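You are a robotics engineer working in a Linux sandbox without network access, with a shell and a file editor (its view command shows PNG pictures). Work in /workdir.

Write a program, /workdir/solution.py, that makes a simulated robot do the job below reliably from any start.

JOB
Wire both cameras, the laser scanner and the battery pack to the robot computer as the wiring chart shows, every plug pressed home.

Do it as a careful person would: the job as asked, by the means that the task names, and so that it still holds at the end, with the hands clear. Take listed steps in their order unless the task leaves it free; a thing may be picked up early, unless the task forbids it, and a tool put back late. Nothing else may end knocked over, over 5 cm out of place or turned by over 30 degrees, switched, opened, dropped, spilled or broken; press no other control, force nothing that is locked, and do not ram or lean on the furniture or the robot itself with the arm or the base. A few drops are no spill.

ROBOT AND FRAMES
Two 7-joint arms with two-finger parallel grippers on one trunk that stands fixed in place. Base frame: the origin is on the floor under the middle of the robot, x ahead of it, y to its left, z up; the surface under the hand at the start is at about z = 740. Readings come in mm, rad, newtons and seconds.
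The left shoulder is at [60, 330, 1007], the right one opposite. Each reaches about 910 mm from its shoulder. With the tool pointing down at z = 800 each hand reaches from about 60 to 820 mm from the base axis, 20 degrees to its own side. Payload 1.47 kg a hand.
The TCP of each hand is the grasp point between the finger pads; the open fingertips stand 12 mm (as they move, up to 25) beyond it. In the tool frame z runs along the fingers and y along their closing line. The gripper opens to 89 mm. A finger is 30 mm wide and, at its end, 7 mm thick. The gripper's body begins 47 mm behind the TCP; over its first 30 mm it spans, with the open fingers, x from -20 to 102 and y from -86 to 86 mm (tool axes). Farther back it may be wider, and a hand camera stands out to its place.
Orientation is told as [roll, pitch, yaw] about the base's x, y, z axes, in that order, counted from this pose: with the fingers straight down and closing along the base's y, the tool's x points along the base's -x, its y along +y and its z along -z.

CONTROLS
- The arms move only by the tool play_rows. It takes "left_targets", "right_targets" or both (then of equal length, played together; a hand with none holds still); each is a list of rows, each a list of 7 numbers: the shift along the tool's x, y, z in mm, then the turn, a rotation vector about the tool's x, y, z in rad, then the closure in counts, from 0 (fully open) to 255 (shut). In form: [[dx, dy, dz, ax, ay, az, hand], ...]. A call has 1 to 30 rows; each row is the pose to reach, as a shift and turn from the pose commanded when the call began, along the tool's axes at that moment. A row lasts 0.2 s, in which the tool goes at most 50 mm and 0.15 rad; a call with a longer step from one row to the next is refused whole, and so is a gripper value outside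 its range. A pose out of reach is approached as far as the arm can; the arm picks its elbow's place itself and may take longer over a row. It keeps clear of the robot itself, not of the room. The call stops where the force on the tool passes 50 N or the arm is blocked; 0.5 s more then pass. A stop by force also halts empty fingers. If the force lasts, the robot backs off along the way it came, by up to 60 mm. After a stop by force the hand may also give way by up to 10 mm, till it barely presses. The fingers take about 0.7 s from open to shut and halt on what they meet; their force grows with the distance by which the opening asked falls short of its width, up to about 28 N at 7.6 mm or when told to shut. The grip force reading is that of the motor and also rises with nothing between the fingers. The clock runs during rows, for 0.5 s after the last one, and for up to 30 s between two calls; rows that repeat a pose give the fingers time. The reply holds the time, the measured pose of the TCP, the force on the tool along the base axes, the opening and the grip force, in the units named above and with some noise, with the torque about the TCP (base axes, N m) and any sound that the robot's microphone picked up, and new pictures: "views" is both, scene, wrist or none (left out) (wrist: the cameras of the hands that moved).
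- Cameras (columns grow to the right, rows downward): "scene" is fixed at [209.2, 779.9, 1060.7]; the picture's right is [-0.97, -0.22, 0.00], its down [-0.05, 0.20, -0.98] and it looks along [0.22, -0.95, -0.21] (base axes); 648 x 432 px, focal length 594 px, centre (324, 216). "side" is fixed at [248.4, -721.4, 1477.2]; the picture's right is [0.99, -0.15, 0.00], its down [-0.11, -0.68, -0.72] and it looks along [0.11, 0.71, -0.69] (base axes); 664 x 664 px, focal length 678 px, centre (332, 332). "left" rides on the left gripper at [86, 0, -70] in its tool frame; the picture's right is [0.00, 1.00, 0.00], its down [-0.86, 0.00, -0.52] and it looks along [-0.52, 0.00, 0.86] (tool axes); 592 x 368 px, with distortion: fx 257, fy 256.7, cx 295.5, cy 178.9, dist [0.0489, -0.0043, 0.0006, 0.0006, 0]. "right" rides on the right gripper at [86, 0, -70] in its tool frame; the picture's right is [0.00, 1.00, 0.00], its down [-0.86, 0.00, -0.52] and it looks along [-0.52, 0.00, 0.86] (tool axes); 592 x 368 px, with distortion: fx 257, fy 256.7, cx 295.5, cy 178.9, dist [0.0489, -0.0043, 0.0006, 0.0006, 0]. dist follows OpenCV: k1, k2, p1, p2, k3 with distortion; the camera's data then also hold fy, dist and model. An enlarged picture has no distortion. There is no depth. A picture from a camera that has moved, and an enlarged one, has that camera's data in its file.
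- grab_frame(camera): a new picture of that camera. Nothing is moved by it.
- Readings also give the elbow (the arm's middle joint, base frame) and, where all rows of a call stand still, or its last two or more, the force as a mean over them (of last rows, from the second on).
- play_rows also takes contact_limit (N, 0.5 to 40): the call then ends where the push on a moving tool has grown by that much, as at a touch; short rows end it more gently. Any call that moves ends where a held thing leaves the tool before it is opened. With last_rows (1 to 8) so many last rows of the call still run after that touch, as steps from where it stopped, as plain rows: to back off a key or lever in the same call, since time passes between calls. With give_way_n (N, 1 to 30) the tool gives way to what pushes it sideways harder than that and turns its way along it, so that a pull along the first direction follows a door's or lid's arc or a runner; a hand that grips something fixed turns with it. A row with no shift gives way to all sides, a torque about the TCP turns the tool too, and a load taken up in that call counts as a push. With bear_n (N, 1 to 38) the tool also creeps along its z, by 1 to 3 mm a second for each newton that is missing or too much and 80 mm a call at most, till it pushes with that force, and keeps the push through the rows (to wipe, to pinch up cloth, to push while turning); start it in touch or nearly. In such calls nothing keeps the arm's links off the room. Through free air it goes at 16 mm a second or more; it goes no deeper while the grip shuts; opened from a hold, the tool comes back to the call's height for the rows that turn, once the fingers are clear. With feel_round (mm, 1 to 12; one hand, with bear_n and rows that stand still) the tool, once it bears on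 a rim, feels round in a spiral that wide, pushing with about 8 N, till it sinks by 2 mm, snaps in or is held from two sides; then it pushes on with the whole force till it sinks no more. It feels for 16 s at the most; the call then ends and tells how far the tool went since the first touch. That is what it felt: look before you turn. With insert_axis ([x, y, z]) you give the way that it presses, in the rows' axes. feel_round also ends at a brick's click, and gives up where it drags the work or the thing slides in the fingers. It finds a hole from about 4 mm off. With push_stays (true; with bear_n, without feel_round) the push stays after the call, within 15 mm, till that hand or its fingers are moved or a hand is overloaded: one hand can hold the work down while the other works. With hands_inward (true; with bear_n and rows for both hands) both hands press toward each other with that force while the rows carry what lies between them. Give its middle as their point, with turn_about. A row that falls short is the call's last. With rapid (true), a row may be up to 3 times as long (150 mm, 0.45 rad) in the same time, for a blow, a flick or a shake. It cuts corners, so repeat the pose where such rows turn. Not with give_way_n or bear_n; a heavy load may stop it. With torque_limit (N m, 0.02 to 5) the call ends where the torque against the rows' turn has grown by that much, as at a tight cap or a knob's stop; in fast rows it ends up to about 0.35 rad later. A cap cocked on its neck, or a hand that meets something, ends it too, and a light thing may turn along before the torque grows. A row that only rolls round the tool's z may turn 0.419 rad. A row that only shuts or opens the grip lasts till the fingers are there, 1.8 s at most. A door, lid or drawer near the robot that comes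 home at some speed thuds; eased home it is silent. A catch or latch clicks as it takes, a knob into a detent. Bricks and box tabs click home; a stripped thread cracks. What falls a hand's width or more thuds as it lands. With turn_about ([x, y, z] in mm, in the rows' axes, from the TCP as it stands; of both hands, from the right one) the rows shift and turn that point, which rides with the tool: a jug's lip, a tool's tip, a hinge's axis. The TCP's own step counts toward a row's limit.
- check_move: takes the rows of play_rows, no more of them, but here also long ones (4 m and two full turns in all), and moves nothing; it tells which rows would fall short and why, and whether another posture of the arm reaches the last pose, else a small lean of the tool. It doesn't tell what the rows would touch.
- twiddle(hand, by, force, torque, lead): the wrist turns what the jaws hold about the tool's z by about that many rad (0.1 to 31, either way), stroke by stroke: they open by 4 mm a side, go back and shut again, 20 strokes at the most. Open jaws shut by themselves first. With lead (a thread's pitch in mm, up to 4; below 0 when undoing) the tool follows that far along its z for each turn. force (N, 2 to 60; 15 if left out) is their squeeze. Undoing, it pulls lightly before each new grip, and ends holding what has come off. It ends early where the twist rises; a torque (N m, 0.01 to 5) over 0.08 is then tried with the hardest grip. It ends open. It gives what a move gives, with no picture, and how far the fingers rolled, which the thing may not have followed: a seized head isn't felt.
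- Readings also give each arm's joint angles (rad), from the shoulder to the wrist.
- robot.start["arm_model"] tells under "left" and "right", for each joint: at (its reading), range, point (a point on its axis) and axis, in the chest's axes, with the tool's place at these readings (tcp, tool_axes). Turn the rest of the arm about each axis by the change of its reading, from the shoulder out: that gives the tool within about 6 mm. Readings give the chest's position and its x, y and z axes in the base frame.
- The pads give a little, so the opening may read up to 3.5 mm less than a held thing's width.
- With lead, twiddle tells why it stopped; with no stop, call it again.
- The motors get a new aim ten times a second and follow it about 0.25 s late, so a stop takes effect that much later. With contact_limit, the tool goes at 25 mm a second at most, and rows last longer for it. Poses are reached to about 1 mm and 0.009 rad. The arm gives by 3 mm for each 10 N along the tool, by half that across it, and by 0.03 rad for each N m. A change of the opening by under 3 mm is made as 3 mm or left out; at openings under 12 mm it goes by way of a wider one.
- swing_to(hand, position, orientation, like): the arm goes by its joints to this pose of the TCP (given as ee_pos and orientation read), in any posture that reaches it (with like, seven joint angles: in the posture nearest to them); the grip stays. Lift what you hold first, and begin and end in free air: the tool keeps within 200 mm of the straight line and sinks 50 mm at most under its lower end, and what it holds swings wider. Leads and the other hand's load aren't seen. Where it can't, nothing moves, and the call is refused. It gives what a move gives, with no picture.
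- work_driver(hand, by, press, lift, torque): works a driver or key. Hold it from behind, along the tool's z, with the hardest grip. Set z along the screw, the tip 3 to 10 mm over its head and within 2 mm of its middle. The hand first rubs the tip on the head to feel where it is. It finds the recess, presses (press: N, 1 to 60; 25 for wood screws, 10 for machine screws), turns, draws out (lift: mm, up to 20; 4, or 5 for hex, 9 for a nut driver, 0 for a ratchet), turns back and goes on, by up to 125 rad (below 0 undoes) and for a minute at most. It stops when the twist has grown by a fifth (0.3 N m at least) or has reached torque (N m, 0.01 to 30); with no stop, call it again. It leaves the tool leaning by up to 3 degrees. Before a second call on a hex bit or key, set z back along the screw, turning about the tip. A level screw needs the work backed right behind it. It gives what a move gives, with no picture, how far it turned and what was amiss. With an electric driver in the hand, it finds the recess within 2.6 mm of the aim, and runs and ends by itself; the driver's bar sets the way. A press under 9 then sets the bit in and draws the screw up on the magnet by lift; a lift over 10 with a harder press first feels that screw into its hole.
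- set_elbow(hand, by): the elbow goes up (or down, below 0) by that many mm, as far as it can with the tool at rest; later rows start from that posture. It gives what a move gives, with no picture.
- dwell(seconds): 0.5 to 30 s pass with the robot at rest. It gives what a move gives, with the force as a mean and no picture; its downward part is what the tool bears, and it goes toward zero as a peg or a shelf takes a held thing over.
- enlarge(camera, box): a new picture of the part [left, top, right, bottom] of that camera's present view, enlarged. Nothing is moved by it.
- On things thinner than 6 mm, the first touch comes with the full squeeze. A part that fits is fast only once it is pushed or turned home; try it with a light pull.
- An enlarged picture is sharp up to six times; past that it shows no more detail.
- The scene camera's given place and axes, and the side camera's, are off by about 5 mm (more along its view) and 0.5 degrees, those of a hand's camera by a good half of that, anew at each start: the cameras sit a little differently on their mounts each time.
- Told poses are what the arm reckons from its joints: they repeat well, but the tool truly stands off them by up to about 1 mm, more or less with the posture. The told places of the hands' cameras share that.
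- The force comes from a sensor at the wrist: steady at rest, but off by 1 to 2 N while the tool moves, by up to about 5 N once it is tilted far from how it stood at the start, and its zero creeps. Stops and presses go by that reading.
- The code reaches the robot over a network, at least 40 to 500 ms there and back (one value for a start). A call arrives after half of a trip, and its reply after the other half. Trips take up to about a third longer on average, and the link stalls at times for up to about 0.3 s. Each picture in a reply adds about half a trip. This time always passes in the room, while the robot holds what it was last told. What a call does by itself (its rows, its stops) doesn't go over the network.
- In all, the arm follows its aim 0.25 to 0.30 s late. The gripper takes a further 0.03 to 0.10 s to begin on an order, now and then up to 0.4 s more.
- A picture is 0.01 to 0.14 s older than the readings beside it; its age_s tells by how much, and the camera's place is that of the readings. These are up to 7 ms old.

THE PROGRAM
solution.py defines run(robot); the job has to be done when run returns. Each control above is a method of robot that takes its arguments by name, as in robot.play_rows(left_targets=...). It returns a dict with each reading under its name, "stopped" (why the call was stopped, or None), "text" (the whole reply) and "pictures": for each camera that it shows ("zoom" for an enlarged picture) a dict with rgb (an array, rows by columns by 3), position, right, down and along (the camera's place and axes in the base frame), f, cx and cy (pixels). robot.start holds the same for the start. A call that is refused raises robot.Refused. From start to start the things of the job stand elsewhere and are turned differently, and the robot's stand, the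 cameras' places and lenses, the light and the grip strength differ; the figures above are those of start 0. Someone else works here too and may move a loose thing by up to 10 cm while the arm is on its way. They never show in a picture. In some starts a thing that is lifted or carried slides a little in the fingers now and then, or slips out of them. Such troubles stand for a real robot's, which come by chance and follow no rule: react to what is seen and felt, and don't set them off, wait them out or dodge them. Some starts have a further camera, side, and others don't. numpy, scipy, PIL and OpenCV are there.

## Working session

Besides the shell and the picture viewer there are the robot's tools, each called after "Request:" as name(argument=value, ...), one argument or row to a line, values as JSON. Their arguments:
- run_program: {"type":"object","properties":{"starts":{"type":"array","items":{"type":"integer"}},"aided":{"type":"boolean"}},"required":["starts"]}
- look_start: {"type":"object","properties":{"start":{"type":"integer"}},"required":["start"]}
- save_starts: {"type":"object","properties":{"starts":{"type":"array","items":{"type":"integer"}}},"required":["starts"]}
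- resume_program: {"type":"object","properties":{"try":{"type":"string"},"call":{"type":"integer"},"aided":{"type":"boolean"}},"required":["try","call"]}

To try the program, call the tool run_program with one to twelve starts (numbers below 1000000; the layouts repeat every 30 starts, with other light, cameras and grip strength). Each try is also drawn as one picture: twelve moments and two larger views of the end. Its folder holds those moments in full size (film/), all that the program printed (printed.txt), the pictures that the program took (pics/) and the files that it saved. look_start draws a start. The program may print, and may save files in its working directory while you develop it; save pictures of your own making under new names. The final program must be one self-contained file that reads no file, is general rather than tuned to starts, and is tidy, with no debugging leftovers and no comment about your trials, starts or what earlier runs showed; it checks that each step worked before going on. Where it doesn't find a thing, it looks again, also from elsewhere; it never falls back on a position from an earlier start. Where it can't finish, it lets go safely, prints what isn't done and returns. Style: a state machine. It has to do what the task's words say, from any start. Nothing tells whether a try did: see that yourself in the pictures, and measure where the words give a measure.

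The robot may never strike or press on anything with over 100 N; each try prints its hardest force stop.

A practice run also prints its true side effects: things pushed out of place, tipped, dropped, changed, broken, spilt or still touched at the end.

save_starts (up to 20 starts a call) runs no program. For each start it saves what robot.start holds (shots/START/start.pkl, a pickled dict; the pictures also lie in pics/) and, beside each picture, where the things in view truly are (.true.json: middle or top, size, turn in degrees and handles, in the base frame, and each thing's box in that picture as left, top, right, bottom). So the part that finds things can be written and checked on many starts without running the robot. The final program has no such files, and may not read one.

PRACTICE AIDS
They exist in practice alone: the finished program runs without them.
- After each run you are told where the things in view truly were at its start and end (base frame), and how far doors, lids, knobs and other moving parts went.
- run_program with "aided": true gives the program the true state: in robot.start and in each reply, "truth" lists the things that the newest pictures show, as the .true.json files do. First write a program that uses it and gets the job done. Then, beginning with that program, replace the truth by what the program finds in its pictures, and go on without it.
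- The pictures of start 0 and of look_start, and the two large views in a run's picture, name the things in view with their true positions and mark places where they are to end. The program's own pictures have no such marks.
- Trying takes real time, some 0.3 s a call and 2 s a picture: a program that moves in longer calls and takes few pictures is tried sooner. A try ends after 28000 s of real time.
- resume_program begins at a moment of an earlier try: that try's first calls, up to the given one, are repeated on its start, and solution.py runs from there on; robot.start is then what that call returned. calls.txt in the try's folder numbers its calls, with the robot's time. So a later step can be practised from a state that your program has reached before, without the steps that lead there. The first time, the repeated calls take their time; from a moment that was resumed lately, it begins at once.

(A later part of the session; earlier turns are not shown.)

Request:
run_program(
  starts=[0,1,2,3,4,5,6,7],
  aided=true,
)

```text
start 0: the program ran to its end; ended at 208 s after 135 calls; force stops 0; side effects: rig red a is still touched; picture: runs/011_start0/film.png
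truly, at the start (base frame, mm): green lead middle [336.0, 16.0, 743.0]; green plug middle [338.0, 184.0, 746.0], turned -1.0 degrees; green plug middle [334.0, -151.0, 746.0], turned -1.0 degrees; red lead middle [385.0, -99.0, 743.0]; red plug middle [379.0, 46.0, 746.0], turned 2.0 degrees; red plug middle [389.0, -245.0, 746.0], turned 2.0 degrees; orange lead middle [314.0, -126.0, 743.0]; orange plug middle [317.0, 59.0, 745.0], turned -8.0 degrees; orange plug middle [342.0, -308.0, 745.0], turned 12.0 degrees; purple lead middle [259.0, -62.0, 743.0]; purple plug middle [260.0, 143.0, 745.0], turned 0.0 degrees; purple plug middle [259.0, -267.0, 745.0], turned 0.0 degrees; drive unit middle [288.0, -382.0, 771.0], turned -90.0 degrees; battery middle [395.0, -380.0, 751.0], turned -86.0 degrees
truly, at the end (base frame, mm): green lead middle [336.0, 16.0, 743.0]; green plug middle [338.0, 184.0, 746.0], turned -1.0 degrees; green plug middle [334.0, -151.0, 746.0], turned -1.0 degrees; red lead middle [467.0, -170.0, 827.0]; red plug middle [475.0, -82.0, 810.0], turned 90.0 degrees; red plug middle [401.0, -260.0, 754.0], turned -70.0 degrees; orange lead middle [314.0, -126.0, 743.0]; orange plug middle [317.0, 59.0, 745.0], turned -8.0 degrees; orange plug middle [342.0, -308.0, 745.0], turned 12.0 degrees; purple lead middle [259.0, -62.0, 743.0]; purple plug middle [260.0, 143.0, 745.0], turned 0.0 degrees; purple plug middle [259.0, -267.0, 745.0], turned 0.0 degrees; drive unit middle [288.0, -382.0, 771.0], turned -90.0 degrees; wiring chart middle [751.0, 5.0, 873.0], turned -87.0 degrees; battery middle [395.0, -380.0, 751.0], turned -86.0 degrees; drive unit middle [288.0, -468.0, 771.0], turned -90.0 degrees
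release: the left hand ended 6 mm short (None)
approach: the red plug is no longer where it was
OUT OF BUDGET

start 1: the program ran to its end; ended at 237 s after 135 calls; force stops 0; side effects: rig red b is still touched; picture: runs/011_start1/film.png
truly, at the start (base frame, mm): green lead middle [345.0, 72.0, 743.0]; green plug middle [341.0, 240.0, 746.0], turned 1.0 degrees; green plug middle [349.0, -95.0, 746.0], turned 1.0 degrees; red lead middle [395.0, 95.0, 743.0]; red plug middle [390.0, 241.0, 746.0], turned 1.0 degrees; red plug middle [397.0, -50.0, 746.0], turned 1.0 degrees; orange lead middle [284.0, 107.0, 743.0]; orange plug middle [295.0, 293.0, 745.0], turned -4.0 degrees; orange plug middle [272.0, -78.0, 745.0], turned -4.0 degrees; purple lead middle [236.0, 133.0, 743.0]; purple plug middle [236.0, 338.0, 745.0], turned 0.0 degrees; purple plug middle [236.0, -73.0, 745.0], turned 0.0 degrees; wiring chart middle [729.0, 138.0, 873.0], turned -98.0 degrees; battery middle [395.0, -230.0, 751.0], turned -86.0 degrees; top deck middle [505.0, -270.0, 748.0], turned -88.0 degrees; drive unit middle [288.0, -232.0, 771.0], turned -90.0 degrees
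truly, at the end (base frame, mm): green lead middle [345.0, 72.0, 743.0]; green plug middle [341.0, 240.0, 746.0], turned 1.0 degrees; green plug middle [349.0, -95.0, 746.0], turned 1.0 degrees; red lead middle [466.0, 156.0, 821.0]; red plug middle [398.0, 250.0, 751.0], turned 55.0 degrees; red plug middle [473.0, 66.0, 812.0], turned -77.0 degrees; orange lead middle [284.0, 107.0, 743.0]; orange plug middle [295.0, 293.0, 745.0], turned -4.0 degrees; orange plug middle [272.0, -78.0, 745.0], turned -4.0 degrees; purple lead middle [236.0, 133.0, 743.0]; purple plug middle [236.0, 338.0, 745.0], turned 0.0 degrees; purple plug middle [236.0, -73.0, 745.0], turned 0.0 degrees; wiring chart middle [729.0, 138.0, 873.0], turned -98.0 degrees; drive unit middle [288.0, -232.0, 771.0], turned -90.0 degrees; battery middle [395.0, -230.0, 751.0], turned -86.0 degrees; drive unit middle [288.0, -318.0, 771.0], turned -90.0 degrees
press: the red plug is not seen in the hand
OUT OF BUDGET

start 2: the program ran to its end; ended at 184 s after 114 calls; force stops 0; side effects: rig green a is still touched; picture: runs/011_start2/film.png
truly, at the start (base frame, mm): green lead middle [326.0, 33.0, 743.0]; green plug middle [304.0, 199.0, 746.0], turned 7.0 degrees; green plug middle [347.0, -133.0, 746.0], turned 7.0 degrees; red lead middle [377.0, -79.0, 743.0]; red plug middle [347.0, 64.0, 746.0], turned 12.0 degrees; red plug middle [407.0, -221.0, 746.0], turned 12.0 degrees; orange lead middle [311.0, -84.0, 743.0]; orange plug middle [268.0, 97.0, 745.0], turned 13.0 degrees; orange plug middle [354.0, -264.0, 745.0], turned 13.0 degrees; purple lead middle [242.0, 50.0, 743.0]; purple plug middle [260.0, 254.0, 745.0], turned -5.0 degrees; purple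 plug middle [224.0, -155.0, 745.0], turned -5.0 degrees; battery middle [395.0, -330.0, 751.0], turned -86.0 degrees; drive unit middle [288.0, -332.0, 771.0], turned -90.0 degrees; top deck middle [505.0, -370.0, 748.0], turned -88.0 degrees; motor board middle [395.0, -410.0, 751.0], turned -93.0 degrees
truly, at the end (base frame, mm): green lead middle [474.0, 77.0, 891.0]; green plug middle [460.0, 150.0, 808.0], turned 90.0 degrees; green plug middle [475.0, 4.0, 801.0], turned -91.0 degrees; red lead middle [383.0, -79.0, 743.0]; red plug middle [375.0, 67.0, 746.0], turned -1.0 degrees; red plug middle [407.0, -222.0, 746.0], turned 12.0 degrees; orange lead middle [311.0, -84.0, 743.0]; orange plug middle [268.0, 97.0, 745.0], turned 13.0 degrees; orange plug middle [354.0, -264.0, 745.0], turned 13.0 degrees; purple lead middle [242.0, 50.0, 743.0]; purple plug middle [260.0, 254.0, 745.0], turned -5.0 degrees; purple plug middle [224.0, -155.0, 745.0], turned -5.0 degrees; wiring chart middle [733.0, -43.0, 873.0], turned -92.0 degrees
OUT OF BUDGET

start 3: the program ran to its end; ended at 266 s after 135 calls; force stops 0; side effects: none; picture: runs/011_start3/film.png
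truly, at the start (base frame, mm): green lead middle [367.0, -39.0, 743.0]; green plug middle [366.0, 128.0, 746.0], turned -1.0 degrees; green plug middle [380.0, -206.0, 746.0], turned 6.0 degrees; red lead middle [375.0, -134.0, 743.0]; red plug middle [376.0, 12.0, 746.0], turned 0.0 degrees; red plug middle [378.0, -280.0, 746.0], turned 4.0 degrees; orange lead middle [279.0, -166.0, 743.0]; orange plug middle [275.0, 18.0, 745.0], turned -9.0 degrees; orange plug middle [302.0, -349.0, 745.0], turned 0.0 degrees; purple lead middle [293.0, -69.0, 743.0]; purple plug middle [293.0, 136.0, 745.0], turned -1.0 degrees; purple plug middle [268.0, -269.0, 745.0], turned -20.0 degrees; drive unit middle [288.0, -432.0, 771.0], turned -90.0 degrees; battery middle [395.0, -430.0, 751.0], turned -86.0 degrees; wiring chart middle [703.0, -84.0, 873.0], turned -89.0 degrees; drive unit middle [288.0, -518.0, 771.0], turned -90.0 degrees
truly, at the end (base frame, mm): green lead middle [461.0, -3.0, 816.0]; green plug middle [376.0, 112.0, 749.0], turned 45.0 degrees; green plug middle [475.0, -97.0, 801.0], turned -90.0 degrees; red lead middle [372.0, -134.0, 743.0]; red plug middle [376.0, 12.0, 746.0], turned -1.0 degrees; red plug middle [376.0, -279.0, 746.0], turned 8.0 degrees; orange lead middle [279.0, -166.0, 743.0]; orange plug middle [275.0, 18.0, 745.0], turned -9.0 degrees; orange plug middle [302.0, -349.0, 745.0], turned 0.0 degrees; purple lead middle [293.0, -69.0, 743.0]; purple plug middle [293.0, 136.0, 745.0], turned -1.0 degrees; purple plug middle [268.0, -269.0, 745.0], turned -20.0 degrees; drive unit middle [288.0, -432.0, 771.0], turned -90.0 degrees; battery middle [395.0, -430.0, 751.0], turned -86.0 degrees; drive unit middle [288.0,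 -518.0, 771.0], turned -90.0 degrees; motor board middle [395.0, -510.0, 751.0], turned -93.0 degrees
align: the green plug is not seen in the hand
release: the left hand ended 8 mm short (None)
OUT OF BUDGET

start 4: the program ran to its end; ended at 213 s after 135 calls; force stops 0; side effects: none; picture: runs/011_start4/film.png
truly, at the start (base frame, mm): green lead middle [512.0, 75.0, 743.0]; green plug middle [490.0, 241.0, 746.0], turned 7.0 degrees; green plug middle [533.0, -91.0, 746.0], turned 7.0 degrees; red lead middle [550.0, 123.0, 743.0]; red plug middle [548.0, 269.0, 746.0], turned 0.0 degrees; red plug middle [550.0, -23.0, 746.0], turned 0.0 degrees; orange lead middle [431.0, 80.0, 743.0]; orange plug middle [425.0, 266.0, 745.0], turned 2.0 degrees; orange plug middle [436.0, -105.0, 745.0], turned 2.0 degrees; purple lead middle [383.0, 16.0, 743.0]; purple plug middle [378.0, 222.0, 745.0], turned 1.0 degrees; purple plug middle [388.0, -189.0, 745.0], turned 1.0 degrees; drive unit middle [437.0, -282.0, 771.0], turned -90.0 degrees; battery middle [545.0, -280.0, 751.0], turned -86.0 degrees; drive unit middle [437.0, -368.0, 771.0], turned -90.0 degrees; motor board middle [545.0, -360.0, 751.0], turned -93.0 degrees
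truly, at the end (base frame, mm): green lead middle [512.0, 75.0, 743.0]; green plug middle [490.0, 241.0, 746.0], turned 7.0 degrees; green plug middle [533.0, -91.0, 746.0], turned 7.0 degrees; red lead middle [550.0, 123.0, 743.0]; red plug middle [548.0, 269.0, 746.0], turned 0.0 degrees; red plug middle [550.0, -23.0, 746.0], turned 0.0 degrees; orange lead middle [439.0, 80.0, 743.0]; orange plug middle [426.0, 265.0, 745.0], turned 5.0 degrees; orange plug middle [447.0, -106.0, 745.0], turned 1.0 degrees; purple lead middle [383.0, 16.0, 743.0]; purple plug middle [378.0, 222.0, 745.0], turned 1.0 degrees; purple plug middle [388.0, -189.0, 745.0], turned 1.0 degrees; drive unit middle [437.0, -282.0, 771.0], turned -90.0 degrees; battery middle [545.0, -280.0, 751.0], turned -86.0 degrees; drive unit middle [437.0, -368.0, 771.0], turned -90.0 degrees; motor board middle [545.0, -360.0, 751.0], turned -93.0 degrees
take: the orange plug is not seen in the hand
take: the orange plug is not seen in the hand
take: the orange plug is not seen in the hand
take: the orange plug is not seen in the hand
OUT OF BUDGET

start 5: the program ran to its end; ended at 203 s after 135 calls; force stops 0; side effects: rig orange a is still touched; picture: runs/011_start5/film.png
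truly, at the start (base frame, mm): green lead middle [476.0, 90.0, 743.0]; green plug middle [471.0, 258.0, 746.0], turned 2.0 degrees; green plug middle [481.0, -77.0, 746.0], turned 2.0 degrees; red lead middle [511.0, 140.0, 743.0]; red plug middle [518.0, 285.0, 746.0], turned 1.0 degrees; red plug middle [507.0, -4.0, 746.0], turned 6.0 degrees; orange lead middle [500.0, -16.0, 743.0]; orange plug middle [492.0, 168.0, 746.0], turned 4.0 degrees; orange plug middle [513.0, -200.0, 745.0], turned 3.0 degrees; purple lead middle [388.0, 40.0, 743.0]; purple plug middle [385.0, 245.0, 745.0], turned 1.0 degrees; purple plug middle [391.0, -165.0, 745.0], turned 1.0 degrees; drive unit middle [438.0, -282.0, 771.0], turned -90.0 degrees; drive unit middle [438.0, -368.0, 771.0], turned -90.0 degrees; battery middle [545.0, -280.0, 751.0], turned -86.0 degrees; motor board middle [545.0, -360.0, 751.0], turned -93.0 degrees
truly, at the end (base frame, mm): green lead middle [476.0, 90.0, 743.0]; green plug middle [471.0, 258.0, 746.0], turned 2.0 degrees; green plug middle [481.0, -77.0, 746.0], turned 2.0 degrees; red lead middle [543.0, 100.0, 747.0]; red plug middle [519.0, 244.0, 746.0], turned 11.0 degrees; red plug middle [570.0, -41.0, 749.0], turned 17.0 degrees; orange lead middle [587.0, -2.0, 790.0]; orange plug middle [624.0, 91.0, 811.0], turned 90.0 degrees; orange plug middle [517.0, -144.0, 745.0], turned -25.0 degrees; purple lead middle [388.0, 40.0, 743.0]; purple plug middle [385.0, 245.0, 745.0], turned 1.0 degrees; purple plug middle [391.0, -165.0, 745.0], turned 1.0 degrees; wiring chart middle [890.0, 111.0, 873.0], turned -84.0 degrees; battery middle [545.0, -280.0, 751.0], turned -86.0 degrees; drive unit middle [438.0, -282.0, 771.0],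 turned -90.0 degrees; top deck middle [655.0, -320.0, 748.0], turned -88.0 degrees
press: the orange plug is not seen in the hand
recover: the right arm's swing was cut short (stopped (right hand): th
OUT OF BUDGET

start 6: the program ran to its end; ended at 275 s after 135 calls; force stops 0; side effects: rig purple a is still touched; picture: runs/011_start6/film.png
truly, at the start (base frame, mm): green lead middle [394.0, 6.0, 743.0]; green plug middle [356.0, 169.0, 746.0], turned 14.0 degrees; green plug middle [399.0, -157.0, 746.0], turned -10.0 degrees; red lead middle [402.0, 122.0, 745.0]; red plug middle [430.0, 257.0, 746.0], turned 4.0 degrees; red plug middle [313.0, 13.0, 747.0], turned -51.0 degrees; orange lead middle [339.0, 52.0, 743.0]; orange plug middle [338.0, 238.0, 745.0], turned 0.0 degrees; orange plug middle [340.0, -133.0, 745.0], turned 0.0 degrees; purple lead middle [302.0, -8.0, 743.0]; purple plug middle [299.0, 198.0, 745.0], turned 1.0 degrees; purple plug middle [309.0, -213.0, 745.0], turned 1.0 degrees; battery middle [445.0, -280.0, 751.0], turned -86.0 degrees; drive unit middle [338.0, -282.0, 771.0], turned -90.0 degrees; wiring chart middle [732.0, 83.0, 873.0], turned -93.0 degrees; top deck middle [555.0, -320.0, 748.0], turned -88.0 degrees
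truly, at the end (base frame, mm): green lead middle [394.0, 6.0, 743.0]; green plug middle [356.0, 169.0, 746.0], turned 14.0 degrees; green plug middle [399.0, -157.0, 746.0], turned -10.0 degrees; red lead middle [402.0, 122.0, 745.0]; red plug middle [430.0, 257.0, 746.0], turned 4.0 degrees; red plug middle [312.0, 14.0, 746.0], turned -51.0 degrees; orange lead middle [340.0, 52.0, 743.0]; orange plug middle [338.0, 238.0, 745.0], turned 0.0 degrees; orange plug middle [341.0, -133.0, 745.0], turned -1.0 degrees; purple lead middle [463.0, 1.0, 800.0]; purple plug middle [524.0, 126.0, 810.0], turned 90.0 degrees; purple plug middle [319.0, -116.0, 747.0], turned -56.0 degrees; wiring chart middle [732.0, 83.0, 873.0], turned -93.0 degrees; battery middle [445.0, -280.0, 751.0], turned -86.0 degrees; drive unit middle [338.0, -282.0, 771.0], turned -90.0 degrees
release: the right hand ended 6 mm short (None)
OUT OF BUDGET

start 7: the program ran to its end; ended at 193 s after 135 calls; force stops 0; side effects: rig purple b is still touched; picture: runs/011_start7/film.png
truly, at the start (base frame, mm): green lead middle [505.0, -46.0, 743.0]; green plug middle [481.0, 120.0, 746.0], turned 8.0 degrees; green plug middle [528.0, -212.0, 746.0], turned 8.0 degrees; red lead middle [536.0, 103.0, 743.0]; red plug middle [525.0, 248.0, 746.0], turned 4.0 degrees; red plug middle [547.0, -43.0, 746.0], turned 4.0 degrees; orange lead middle [442.0, -62.0, 743.0]; orange plug middle [427.0, 123.0, 745.0], turned 4.0 degrees; orange plug middle [455.0, -247.0, 745.0], turned 4.0 degrees; purple lead middle [385.0, -18.0, 743.0]; purple plug middle [395.0, 187.0, 745.0], turned -3.0 degrees; purple plug middle [375.0, -223.0, 745.0], turned -3.0 degrees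; drive unit middle [438.0, -332.0, 771.0], turned -90.0 degrees; battery middle [545.0, -330.0, 751.0], turned -86.0 degrees; drive unit middle [438.0, -418.0, 771.0], turned -90.0 degrees; motor board middle [545.0, -410.0, 751.0], turned -93.0 degrees
truly, at the end (base frame, mm): green lead middle [505.0, -46.0, 743.0]; green plug middle [481.0, 120.0, 746.0], turned 8.0 degrees; green plug middle [528.0, -212.0, 746.0], turned 8.0 degrees; red lead middle [536.0, 103.0, 743.0]; red plug middle [525.0, 248.0, 746.0], turned 4.0 degrees; red plug middle [547.0, -43.0, 746.0], turned 4.0 degrees; orange lead middle [444.0, -62.0, 743.0]; orange plug middle [429.0, 122.0, 745.0], turned 8.0 degrees; orange plug middle [456.0, -247.0, 745.0], turned 3.0 degrees; purple lead middle [562.0, -60.0, 823.0]; purple plug middle [426.0, 59.0, 748.0], turned 78.0 degrees; purple plug middle [639.0, -182.0, 848.0], turned -90.0 degrees; battery middle [545.0, -330.0, 751.0], turned -86.0 degrees; top deck middle [655.0, -370.0, 748.0], turned -88.0 degrees; drive unit middle [438.0, -332.0, 771.0], turned -90.0 degrees; motor board middle [545.0, -410.0, 751.0], turned -93.0 degrees
take: the purple plug is not seen in the hand
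take: the purple plug is not seen in the hand
align: the purple plug is not seen in the hand
OUT OF BUDGET
```

```bash
cd /workdir; ls; ls runs; for s in 0 1 2 3; do echo "=== $s"; grep -v '^    #' runs/011_start$s/log.txt | cut -c1-220; done
```

```text
dev
pics
runs
shots
solution.py
src
start0
003_start6
004_start0
005_start0
006_start0
007_start1
007_start15
007_start4
007_start6
008_start0
009_start24
009_start9
010_start0
010_start1
010_start10
010_start11
010_start12
010_start13
010_start2
010_start3
010_start4
010_start5
010_start7
010_start8
011_start0
011_start1
011_start2
011_start3
011_start4
011_start5
011_start6
011_start7
=== 0
/workdir/runs/011_start0 0
 sockets 7 origin [475.8 -29.6   0. ] [ 0.1 -0.   0.4] [0. 0. 0.]
 sockets 7 origin [474.1 -29.1  -0.1] [ 0.4 -0.7 -0.3] [ 0.2  0.8 -1.5]
 sockets 4 origin [475.  -28.2  -1.1] [1.1 2.  2.6] [ 0.4  1.  -0.2]
 sockets 4 origin [474.7 -28.   -1. ] [1.1 2.1 2.8] [-1.1  2.1 -0.9]
  plug red p[-96.1  74.3 746.2] d[ -4 100   2] roll-3 [0.96, 0.96] true-est[ 0.5 -0.3  0.8] d001
  plug red p[ -86.3 -217.7  745.5] d[  6 -99  -8] roll2 [0.68, 0.98] true-est[0.6 0.7 1.5] d003
#30 TASK red 12 V left y74 plan5.5 grasp0.0 (-1, 72) p[-3.2  0.  26. ] lean-72.0 yaw0.0 roll0.0 cpu5.2
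 close p[-94.5  74.2 746.8] d[ -4 100   0] roll0 cost0.0 (-1, 72) p[-3.2  0.  26. ] lean-72.0 yaw0.0 roll0.0 [0.94] true-est[-1.2 -0.2  0.2] d005
 held p[-2.7 -1.  26.8] lean-72.6 yaw0.9 roll-2.0 gap 11.6 [0.76] true-est[-0.7  0.7  0.2] d006
 sockets 1 origin [474.8 -28.   -1. ] 12 V[1.  0.1 0.4]
 held p[-3.7 -0.3 26.8] lean-72.5 yaw0.0 roll-3.1 gap 11.6 [0.9] true-est[ 0.7  0.5 -0.3] d007
  peck -3.0 at[-3.4 -0.6] depth -0.6 F[-0.9  0.3 -0.2]
  peck -2.4 at[-1.7  0. ] depth 1.2 F[-1.1  0.4  0.3]
  peck -1.8 at[-2.1  0.2] depth 1.3 F[-0.3  0.1  0.3]
  peck -1.2 at[-2.1  0.1] depth -0.5 F[-1.6  0.7 -0.2]
  peck -0.6 at[-0.6 -0.7] depth 0.3 F[-1.4  0.4 -0.3]
  peck +0.0 at[0.4 0.2] depth -0.2 F[-1.2  0.5  0. ]
  peck +0.6 at[-0.1  0.2] depth 0.2 F[-1.6  0.4 -0.3]
  peck +1.2 at[ 1.3 -0.5] depth -0.4 F[-0.9  0.2  0.2]
  peck +1.8 at[ 2.  -0.2] depth -0.5 F[-1.1  0.5 -0.1]
  peck +2.4 at[2.8 0.1] depth -0.4 F[-1.1  0.2  0.3]
  peck +3.0 at[ 2.6 -0.2] depth -0.7 F[-1.   0.   0.1]
 LINE red (-1, 72) [1. 0. 0.] -3.0 [-0.6  1.2  1.3 -0.5  0.3 -0.2  0.2 -0.4 -0.5 -0.4 -0.7]
  peck -2.0 at[-2.2 -1.2] depth 0.5 F[-1.2  0.5 -0.4]
  peck -1.5 at[-2.6 -1.7] depth 0.1 F[-1.3  0.5  0. ]
  peck -1.0 at[-2.2 -0.8] depth -0.3 F[-1.2 -0.1 -0.8]
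  peck -0.5 at[-1.8 -0.7] depth -0.5 F[-0.8  1.9 -0.5]
  peck +0.0 at[-1.9  0.1] depth 1.0 F[-1.2  0.3  0.3]
  peck +0.5 at[-2.2  0.2] depth -0.3 F[-1.4 -0.2 -0.6]
  peck +1.0 at[-2.2  0.4] depth 1.3 F[-1.2 -0.6  0.2]
  peck +1.5 at[-2.3  0.8] depth 0.9 F[-0.9 -1.8  0.6]
  peck +2.0 at[-2.2  0.4] depth 0.2 F[-1.  -3.4  0.2]
 LINE red (-1, 72) [0. 1. 0.] -2.0 [ 0.5  0.1 -0.3 -0.5  1.  -0.3  1.3  0.9  0.2]
 best [-2.1  0.1  0. ]
 held p[-3.5  0.2 27.3] lean-71.2 yaw0.3 roll-3.4 gap 11.6 [0.73] true-est[-0.2 -0.1  0.4] d008
  push at[-1.6  0.3  8.9] F[-3.3 -2.8  2.9]  
  push at[-1.9 -0.1  8.2] F[-3.3 -2.5  3.6]  
  push at[-1.9  0.   7. ] F[-3.8 -2.   4.9]  
  push at[-1.9  0.   6.9] F[-4.1 -1.1  7. ]  
  push at[-1.9 -0.1  5.8] F[-4.3 -0.9  6.8]  
  push at[-1.9 -0.2  5.4] F[-5.  -0.3  8.6]  
  push at[-2.1 -0.1  5. ] F[-5.4  0.4 10.3]  
  push at[-2.2 -0.1  4.5] F[-6.1  0.9 12.4]  
  push at[-2.1 -0.1  3.9] F[-6.7  1.7 14.3]  
  push at[-1.8  0.   0.4] F[-4.8 -0.7  9.3] SNAP 
 held p[-3.5  0.1 27.5] lean-70.6 yaw0.1 roll-1.9 gap 11.6 [0.8] true-est[-0.5 -0.3  0.2] d009
!! release: the left hand ended 6 mm short (None)
  noplug red [474.8 -81.  792. ] ['d010', 'd011']
  plug red p[ -75.6 -234.7  752.7] d[-70 -51 -50] roll-16 [0.59, 0.93] true-est[-0.1  0.7  2.2] d012
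#97 TASK red 12 V right y-235 plan6.0 grasp0.1 (-1, 72) p[-4.6 -0.  21.7] lean-72.0 yaw-0.0 roll-5.8 cpu3.7
  fail d014 [[0.42]] true-est[-0.1  0.7  2.2]
!! approach: the red plug is no longer where it was
  plug red p[ -75.9 -234.9  752.4] d[-70 -51 -50] roll18 [0.97, 0.95] true-est[0.1 0.9 2.6] d015
  plug red p[ -1.1 -54.4 801.6] d[   4    0 -100] roll-7 [0.87, 0.77] true-est[0.3 0.4 1.4] d017
#116 TASK red 12 V left y-54 plan1.6 grasp0.1 (-1, 72) p[-4.6 -0.  21.7] lean-72.0 yaw-0.0 roll-10.0 cpu1.9
 close p[ -0.6 -53.8 802.2] d[   2   -1 -100] roll-13 cost0.1 (-1, 72) p[-4.6 -0.  21.7] lean-72.0 yaw-0.0 roll-10.0 [0.97] true-est[-0.1 -0.2  0.7] d019
 held p[-4.3  0.1 22.4] lean-72.4 yaw-0.3 roll-0.7 gap 11.6 [0.93] true-est[0.1 0.1 0.4] d020
 sockets 1 origin [474.9 -28.   -1. ] 12 V[0.9 0.  0.3]
 held p[-4.4 -0.  22.4] lean-72.7 yaw-0.2 roll-1.6 gap 11.6 [0.93] true-est[ 0.2 -0.2  0.3] d021
  peck -3.0 at[-1.6  0.2] depth 1.6 F[-1.   0.1  0.2]
!! OUT OF BUDGET
real 361 cpu 19 {'play_rows': [60, 205.1], 'swing_to': [40, 77.1], 'enlarge': [35, 46.8]}
=== 1
/workdir/runs/011_start1 1
 sockets 7 origin [470.8 120.7  -0.2] [-0.3  0.1 -1.8] [0. 0. 0.]
 sockets 7 origin [471.2 120.6  -0.4] [-0.4  0.3 -1.6] [ 0.3 -0.  -1.5]
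 sockets 4 origin [474.4 122.6  -0.8] [-0.8  1.4 -2.6] [1.2 1.1 0.7]
 sockets 4 origin [474.8 122.5  -0.5] [-0.7  1.2 -2.9] [4.  0.1 1.5]
  plug red p[-84.9 119.3 746.2] d[ -2 100  -2] roll-1 [0.98, 0.43] true-est[ 0.2 -0.8  0.3] d001
  plug red p[ -77.6 -171.9  746.3] d[   3 -100   -2] roll3 [0.91, 0.96] true-est[-0.1 -0.6  0.2] d003
#31 TASK red 12 V left y-172 plan5.3 grasp0.7 (1, 45) p[-4.6  0.  29. ] lean45.0 yaw0.0 roll0.0 cpu2.0
 close p[ -78.2 -173.2  746.3] d[   2 -100    0] roll0 cost0.7 (1, 45) p[-4.6  0.  29. ] lean45.0 yaw0.0 roll0.0 [0.93] true-est[0.4 0.7 0.2] d005
 held p[-4.7  0.9 29.1] lean44.8 yaw-0.8 roll9.6 gap 11.6 [0.63] true-est[ 1.   0.9 -0.3] d006
 sockets 1 origin [474.8 122.6  -0.4] 12 V[0.  0.5 0.2]
 held p[-4.3  0.7 29.7] lean44.7 yaw-1.1 roll16.3 gap 11.6 [0.58] true-est[-0.3 -0.9  1.6] d007
  peck -3.0 at[-3.3 -0. ] depth 0.8 F[ 0.2 -0.5  1.4]
  peck -2.4 at[-1.5  0.1] depth 2.9 F[ 1.3 -0.5  4.4]
  peck -1.8 at[-2.2 -0.1] depth 3.2 F[ 0.4 -0.6  1.8]
  peck -1.2 at[-1.8  0.8] depth 1.0 F[ 0.1 -0.5  0.8]
  peck -0.6 at[-0.9 -0.2] depth 1.5 F[-0.4  0.2  1.2]
  peck +0.0 at[ 0.1 -0. ] depth 1.4 F[-0.1  0.   0.2]
  peck +0.6 at[0.4 0.2] depth 1.2 F[-0.9 -0.2  1.4]
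  peck +1.2 at[ 0.8 -0. ] depth 1.3 F[ 0.  -0.2  0.3]
  peck +1.8 at[2.  0.3] depth 1.2 F[0.1 0.2 0.1]
  peck +2.4 at[2.9 0.1] depth 1.5 F[-0.3  0.   0.7]
  peck +3.0 at[2.8 0.4] depth 1.4 F[0.  0.1 0.2]
 LINE red (1, 45) [1. 0. 0.] -3.0 [0.8 2.9 3.2 1.  1.5 1.4 1.2 1.3 1.2 1.5 1.4]
  peck -2.0 at[-2.  -2.9] depth 1.5 F[0.  0.3 1.7]
  peck -1.5 at[-2.3 -1.8] depth 1.4 F[ 0.1 -0.3  0.4]
  peck -1.0 at[-2.5 -0.5] depth 1.5 F[-0.2 -0.4  0.8]
  peck -0.5 at[-2.5 -0.3] depth 1.5 F[-0.2  0.   0.5]
  peck +0.0 at[-1.4 -0.2] depth 1.5 F[0.  0.2 0.9]
  peck +0.5 at[-2.9  0.4] depth 1.6 F[-0.2 -0.1  1.5]
  peck +1.0 at[-1.7  2. ] depth 1.4 F[0.1 0.  1.1]
  peck +1.5 at[-2.3  0.9] depth 1.6 F[-0.4 -0.2  1.3]
  peck +2.0 at[-2.1  2.1] depth 1.5 F[-0.2 -0.4  0.7]
 LINE red (1, 45) [0. 1. 0.] -2.0 [1.5 1.4 1.5 1.5 1.5 1.6 1.4 1.6 1.5]
 best [-2.1  0.   0. ]
 held p[-4.5  0.5 29.7] lean44.8 yaw-0.5 roll15.6 gap 11.6 [0.76] true-est[-1.1 -0.9  2. ] d008
  push at[-1.5 -0.7  8.7] F[-0.2  0.   3.1]  
  push at[-1.6 -0.9  8.6] F[-1.8  1.5  7.8]  
  push at[-1.7 -0.9  8.5] F[-2.5  2.   9.8]  
  push at[-1.7 -0.9  8.5] F[-2.5  1.4 11.3]  
  push at[-1.7 -1.   8.4] F[-3.9  2.2 15.3]  
  push at[-1.5 -1.1  8.3] F[-4.2  2.6 17.2]  
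  push at[-1.1 -1.5  8.1] F[-4.6  2.9 19.2]  
  push at[-0.7 -1.4  7.8] F[-4.9  4.1 22.7]  
  push at[ 0.1 -1.   7.4] F[-4.   4.2 23.9]  
  push at[ 0.7 -0.9  7.1] F[-3.3  4.6 25.5]  
  push at[ 1.1 -0.6  6.8] F[-2.7  5.1 26.8]  
  push at[ 2.2 -0.2  6. ] F[-1.8  6.6 28.2]  
  push at[3.  0.2 4.7] F[-1.   6.6 29.5]  
  push at[3.7 0.5 3.8] F[-0.7  6.7 29.2]  
  fail d009 [[0.44]] true-est[-1.8 -1.3  5.1]
!! press: the red plug is not seen in the hand
  plug red p[-88.  114.3 745.5] d[31 95  2] roll2 [0.92, 0.87] true-est[-0.7 -0.9  0.9] d010
  plug red p[ -79.2 -167.8  746.3] d[-11 -99  -2] roll2 [0.9, 0.96] true-est[ 0.5 -0.8  0.1] d012
#103 TASK red 12 V left y-168 plan5.2 grasp1.1 (1, 55) p[-1.2  0.  29. ] lean55.0 yaw0.0 roll0.0 cpu2.4
 close p[ -79.9 -169.3  746.2] d[-11 -99   0] roll-0 cost1.1 (1, 55) p[-1.2  0.  29. ] lean55.0 yaw0.0 roll-0.0 [0.91] true-est[1.1 0.7 0.2] d014
 held p[-1.   0.6 29.3] lean55.0 yaw-0.4 roll11.8 gap 11.6 [0.68] true-est[0.3 0.4 0.2] d015
 sockets 1 origin [474.7 122.7  -0.3] 12 V[-0.   0.5  0.3]
 held p[-0.6  0.7 29.6] lean54.7 yaw-0.6 roll13.9 gap 11.6 [0.63] true-est[-1.  -0.4  0.9] d016
  peck -3.0 at[-2.9  0.4] depth 0.5 F[-0.1 -0.5  0.5]
  peck -2.4 at[-1.8 -0.2] depth 1.1 F[ 0.3 -0.5 -0.2]
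  peck -1.8 at[-2.  -0.2] depth 1.3 F[ 0.4 -0.9  0.5]
  peck -1.2 at[-0.3 -0.3] depth 1.9 F[ 1.5 -0.7  0.7]
  peck -0.6 at[-1.4  0.2] depth 2.7 F[ 1.4 -0.9  3.6]
  peck +0.0 at[-0.9 -0.1] depth 1.1 F[-0.2 -0.2  0.4]
  peck +0.6 at[ 0.1 -0.1] depth 2.3 F[-1.7 -0.2  2.3]
  peck +1.2 at[1.4 0.2] depth 2.0 F[-1.7 -0.4  1.2]
  peck +1.8 at[1.7 0.3] depth 0.9 F[-1.3 -0.1  0.6]
  peck +2.4 at[2.5 0.2] depth 1.3 F[-0.2 -0.8  0.5]
  peck +3.0 at[2.6 0.3] depth 1.3 F[-0.8 -0.1  1.2]
 LINE red (1, 55) [1. 0. 0.] -3.0 [0.5 1.1 1.3 1.9 2.7 1.1 2.3 2.  0.9 1.3 1.3]
  peck -2.0 at[ 0.5 -2. ] depth 1.0 F[-0.8 -0.3  0.9]
  peck -1.5 at[ 1.1 -1.4] depth 1.7 F[ 0.1 -0.1  0.8]
  peck -1.0 at[-1.2 -1.6] depth 1.4 F[-0.5 -0.1  0.6]
!! OUT OF BUDGET
real 430 cpu 12 {'play_rows': [73, 305.5], 'swing_to': [34, 72.3], 'enlarge': [28, 34.8]}
=== 2
/workdir/runs/011_start2 2
 sockets 7 origin [472.4  22.7  -0.4] [-0.6  0.3 -3.4] [0. 0. 0.]
 sockets 7 origin [474.1  22.1  -0.3] [-0.9  0.9 -2.7] [-0.1 -0.8  0.9]
 sockets 4 origin [474.9  22.6  -1.1] [ 2.2  1.6 -1.9] [ 0.  -0.6  1.8]
 sockets 4 origin [474.9  22.7  -0.8] [ 2.2  1.6 -2. ] [1.2 1.3 3.7]
  plug green p[-171.2  175.4  745.6] d[-13  99  -1] roll-2 [0.9, 0.74] true-est[ 0.5 -0.5  1.3] d001
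  plug green p[-127.4 -153.6  746.8] d[ 14 -99  -3] roll-1 [0.47, 0.97] true-est[-0.7 -0.6  0.1] d003
#30 TASK green NET right y-154 plan6.1 grasp0.0 (-1, 72) p[-3.1 -0.  25.7] lean-72.0 yaw-0.0 roll0.0 cpu4.6
 close p[-125.8 -155.2  746.8] d[ 13 -99   0] roll0 cost0.0 (-1, 72) p[-3.1 -0.  25.7] lean-72.0 yaw-0.0 roll-0.0 [0.99] true-est[-2.3  1.  -0. ] d005
 held p[-3.7  1.  26.4] lean-72.8 yaw-1.5 roll-0.0 gap 17.2 [0.55] true-est[-0.8  1.4 -0.5] d006
 sockets 1 origin [475.   22.6  -0.8] NET[ 1.  -0.2  0.4]
 held p[-3.3  0.2 26.8] lean-72.9 yaw-0.1 roll-0.9 gap 17.2 [0.93] true-est[-1.   0.6  0.5] d007
  peck -3.0 at[-1.  -0.1] depth 1.7 F[ 3.   0.6 -0.2]
  peck -2.4 at[-1.7  0.2] depth 1.7 F[1.  0.9 0. ]
  peck -1.8 at[-1.6 -0.3] depth 3.1 F[0.9 0.4 0.1]
  peck -1.2 at[-1.5 -0.3] depth 2.6 F[ 0.1 -0.3  2.5]
  peck -0.6 at[-2.  -0.2] depth 2.2 F[-0.3  0.4 -0.3]
  peck +0.0 at[1.1 0.2] depth 1.3 F[ 0.1  0.6 -0.3]
  peck +0.6 at[0.3 0.3] depth 1.7 F[-0.2  0.8 -0.4]
  peck +1.2 at[1.2 0.1] depth 0.8 F[ 0.   0.7 -0.2]
  peck +1.8 at[1.7 0. ] depth 0.6 F[ 0.2  0.7 -0.4]
  peck +2.4 at[ 2.6 -0.2] depth 0.8 F[ 0.   0.8 -0.3]
  peck +3.0 at[ 3.3 -0.1] depth 0.6 F[ 0.3  0.7 -0.3]
 LINE green (-1, 72) [1. 0. 0.] -3.0 [1.7 1.7 3.1 2.6 2.2 1.3 1.7 0.8 0.6 0.8 0.6]
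  peck -2.0 at[-2.1 -1.1] depth 2.3 F[ 0.1  1.2 -0.4]
  peck -1.5 at[-0.3 -2.5] depth 0.5 F[0.2 0.7 0.2]
  peck -1.0 at[-2.  -0.9] depth 3.5 F[-0.2  0.5  2.2]
  peck -0.5 at[-1.7 -0.3] depth 2.1 F[-1.6  0.4 -0.4]
  peck +0.0 at[-1.6 -0.2] depth 2.3 F[-1.5  0.5 -0.1]
  peck +0.5 at[-0.   0.1] depth 2.1 F[ 0.   0.7 -0.5]
  peck +1.0 at[-0.7  2.2] depth 0.7 F[ 0.3  0.7 -0.5]
  peck +1.5 at[-1.1 -0.1] depth 3.3 F[0.8 0.4 0.1]
  peck +2.0 at[-2.   2.9] depth 0.8 F[ 0.3  0.7 -0.4]
 LINE green (-1, 72) [0. 1. 0.] -2.0 [2.3 0.5 3.5 2.1 2.3 2.1 0.7 3.3 0.8]
 best [-1.2  0.2  0. ]
 held p[-3.5 -0.2 27.1] lean-72.0 yaw0.1 roll0.0 gap 16.8 [0.95] true-est[-1.2  0.2  1.6] d008
  push at[-1.1  0.4  8.6] F[-1.3 -1.2  3.4]  
  push at[-0.9  0.5  7.5] F[-1.6 -1.4  4.8]  
  push at[-1.   0.5  7.1] F[-2.1 -2.   6.4]  
  push at[-0.9  0.4  4.7] F[-1.9 -1.6  5.6]  
  push at[-1.   0.4  4.6] F[-2.2 -1.9  6.8]  
  push at[-1.   0.5  4.2] F[-2.9 -2.6  8.7]  
  push at[-1.3  0.7  3.8] F[-3.5 -3.1 10.7]  
  push at[-1.3  0.7  3.4] F[-4.4 -3.6 12.5]  
  push at[-1.3  0.5  3. ] F[-4.9 -4.5 14.7]  
  push at[-1.3  0.5  2.1] F[-6.2 -5.7 18.3]  
  push at[-1.   0.5 -1.6] F[-3.4 -3.3 12.5] SNAP 
 held p[-3.4 -0.2 27. ] lean-72.2 yaw0.2 roll-0.4 gap 17.2 [0.93] true-est[-1.3 -0.6  2.1] d009
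 seated NET [-0.2  0.3  0.2] [0.99] true-est[ 0.  -0.6  1.3] d010
  plug green p[-148.1  153.9  746.1] d[-92  38   0] roll-1 [0.87, 0.91] true-est[ 0.5 -1.1  0.7] d011
#96 TASK green LASER right y154 plan4.8 grasp0.0 (-1, 72) p[-3.1  0.  25.7] lean-72.0 yaw0.0 roll0.0 cpu1.4
 close p[-149.   153.9  746.8] d[-92  38   0] roll0 cost0.0 (-1, 72) p[-3.1  0.  25.7] lean-72.0 yaw0.0 roll0.0 [0.99] true-est[ 1.4 -1.1  0. ] d013
 held p[-4.3 -0.5 25.4] lean-72.0 yaw0.6 roll0.0 gap 17.2 [0.86] true-est[ 1.9 -0.5  0.2] d014
 sockets 1 origin [475.   22.6  -0.8] LASER[ 0.7 -0.1  0.2]
 held p[-3.9 -0.1 25.3] lean-72.1 yaw-0.1 roll-0.1 gap 16.8 [0.99] true-est[-0.5 -0.1  1.6] d015
!! OUT OF BUDGET
real 330 cpu 13 {'play_rows': [55, 198.0], 'swing_to': [32, 71.8], 'enlarge': [27, 36.5]}
=== 3
/workdir/runs/011_start3 3
 sockets 7 origin [475.4 -72.5   0.1] [ 0.2 -0.1  1.4] [0. 0. 0.]
 sockets 7 origin [473.5 -74.    0.2] [-0.3 -1.   2.2] [0.5 0.6 4. ]
 sockets 4 origin [475.3 -77.8  -0. ] [ 0.5 -4.5  4.8] [-1.2  1.6  1.1]
 sockets 4 origin [474.9 -77.4   0.7] [ 0.5 -4.5  4.8] [2.2 4.2 2.5]
  plug green p[ -95.6 -126.6  746.5] d[ 11 -99   0] roll0 [0.94, 0.9] true-est[ 0.6 -0.5 -1.2] d001
  plug green p[-109.4  205.   744.5] d[  2 100   0] roll0 [0.98, 0.66] true-est[ 0.5 -1.1  0.8] d003
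#34 TASK green NET left y-127 plan3.9 grasp0.8 (1, 55) p[-1.3  0.  28.7] lean55.0 yaw0.0 roll0.0 cpu2.3
 close p[ -96.5 -127.4  745.3] d[ 11 -99   0] roll0 cost9.5 (1, 55) p[-3.9  0.  32.4] lean55.0 yaw0.0 roll0.0 [0.98] true-est[1.5 0.3 0. ] d005
 held p[-2.9  1.7 32.8] lean54.9 yaw-0.6 roll0.8 gap 17.1 [0.69] true-est[0.9 0.  0.7] d006
 sockets 0 origin [474.9 -77.4   0.7]
  fail d007 [[0.34]] true-est[-1.2 -0.8  0.3]
!! align: the green plug is not seen in the hand
  plug green p[-108.3  188.8  744.4] d[30 95  3] roll2 [0.97, 0.76] true-est[ 0.9 -0.8  0.8] d008
  plug green p[ -97.7 -127.4  746.9] d[   2 -100   -4] roll-0 [0.86, 0.9] true-est[-0.2 -0.7 -0.6] d010
#67 TASK green NET left y-127 plan3.1 grasp0.0 (1, 45) p[-3.5  0.  27.6] lean45.0 yaw0.0 roll0.0 cpu2.2
 close p[ -98.9 -128.1  746.3] d[   2 -100   -4] roll0 cost5.3 (1, 45) p[-6.7  0.  30.8] lean45.0 yaw0.0 roll0.0 [0.97] true-est[ 1.  0. -0.] d012
 held p[-6.8  1.6 31.2] lean45.2 yaw-2.5 roll4.4 gap 17.1 [0.59] true-est[ 1.2 -0.1 -0.4] d013
 sockets 0 origin [474.9 -77.4   0.7]
 held p[-5.6  1.7 32.1] lean45.7 yaw-2.1 roll0.1 gap 17.1 [0.51] true-est[-0.6 -1.4  1.5] d014
  peck -3.0 at[-2.8 -0.3] depth 2.1 F[ 0.8 -0.2  0. ]
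  peck -2.4 at[-1.1  0.1] depth 3.3 F[ 0.5 -0.2  1. ]
  peck -1.8 at[-2.8 -0.1] depth 2.7 F[-0.8  0.6  3.7]
  peck -1.2 at[-1.5  0.5] depth 5.0 F[-1.   0.7  2.7]
  peck -0.6 at[-0.6 -0.1] depth 2.6 F[0.  0.3 0.3]
  peck +0.0 at[ 0.6 -1.2] depth 1.8 F[ 0.1 -0.5  0.6]
  peck +0.6 at[0.5 0.8] depth 3.7 F[-0.5  0.5  2. ]
  peck +1.2 at[0.8 0.3] depth 4.1 F[-0.1 -0.9  0.5]
  peck +1.8 at[ 1.8 -0.4] depth 2.7 F[-0.2 -0.1  0.2]
  peck +2.4 at[ 2.  -0.3] depth 3.0 F[ 0.3 -0.1 -0.4]
  peck +3.0 at[ 3.9 -0.2] depth 2.8 F[-0.3 -0.2 -0.1]
 LINE green (1, 45) [1. 0. 0.] -3.0 [2.1 3.3 2.7 5.  2.6 1.8 3.7 4.1 2.7 3.  2.8]
  peck -2.0 at[-0.4 -2.5] depth 1.3 F[ 0.2 -0.5  0.5]
  peck -1.5 at[-0.  -1.6] depth 1.4 F[ 0.1 -0.6  0.5]
  peck -1.0 at[ 0.8 -0.2] depth 1.9 F[0.3 0.  0.3]
  peck -0.5 at[0.6 0. ] depth 4.1 F[1.3 0.2 2. ]
  peck +0.0 at[-0.5 -0.9] depth 1.9 F[0.  0.1 0.3]
  peck +0.5 at[-0.2  0.4] depth 3.9 F[-0.3 -0.2  1.2]
  peck +1.0 at[0.1 0.8] depth 3.8 F[-0.1 -1.2  1.5]
  peck +1.5 at[0.4 2.2] depth 2.1 F[ 0.2 -0.5  0.2]
  peck +2.0 at[-0.3  1.1] depth 3.6 F[ 1.  -2.4  1.1]
 LINE green (1, 45) [0. 1. 0.] -2.0 [1.3 1.4 1.9 4.1 1.9 3.9 3.8 2.1 3.6]
 best [0.  0.8 0. ]
 held p[-5.4  1.3 32.4] lean45.9 yaw-2.3 roll5.7 gap 16.8 [0.49] true-est[-0.7 -0.9  1.4] d015
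  push at[-0.6  2.7  7.7] F[-0.5 -0.8  4.5]  
  push at[-0.5  2.7  7.2] F[-1.  -0.1  4.9]  
  push at[-0.4  2.7  4.4] F[-0.6 -1.3  4.4]  
  push at[-0.5  2.7  4.1] F[-1.3 -0.5  5.9]  
  push at[-0.4  2.7  3.6] F[-1.9  0.2  7.5]  
  push at[-0.4  2.6  3.1] F[-2.6  1.1  9.1]  
  push at[-0.6  2.4  3. ] F[-3.1  1.8 11.1]  
  push at[-0.5  2.3  2.6] F[-3.2  2.3 12.4]  
  push at[-0.3  2.1  2.1] F[-3.2  2.5 14. ]  
  push at[-0.4  2.1  1.8] F[-2.8  2.4 15.5]  
  push at[-0.3  2.   1.3] F[-2.9  3.1 16.9]  
  push at[ 0.2  2.3 -0.2] F[-2.6  3.5 16. ]  
  push at[ 0.6  2.4 -2.2] F[-2.   2.3 15. ] SNAP 
 held p[-5.7  1.8 32.1] lean45.8 yaw-0.5 roll1.5 gap 17.1 [0.53] true-est[-1.  -2.   1.4] d016
!! release: the left hand ended 8 mm short (None)
  plug green p[ -0.4 -18.8 801.8] d[   0    4 -100] roll-91 [0.91, 0.92] true-est[ 0.5 -0.9 -0.1] d017
  plug green p[-98.2 188.4 748. ] d[-68  69 -22] roll-1 [0.85, 0.95] true-est[ 0.3 -0.1  0.6] d019
#133 TASK green NET left y-19 plan0.9 grasp0.0 (1, 45) p[-1.4 -0.  25.5] lean45.0 yaw-0.0 roll-0.0 cpu2.1
!! OUT OF BUDGET
real 420 cpu 14 {'play_rows': [63, 249.3], 'swing_to': [37, 88.7], 'enlarge': [35, 59.8]}
```

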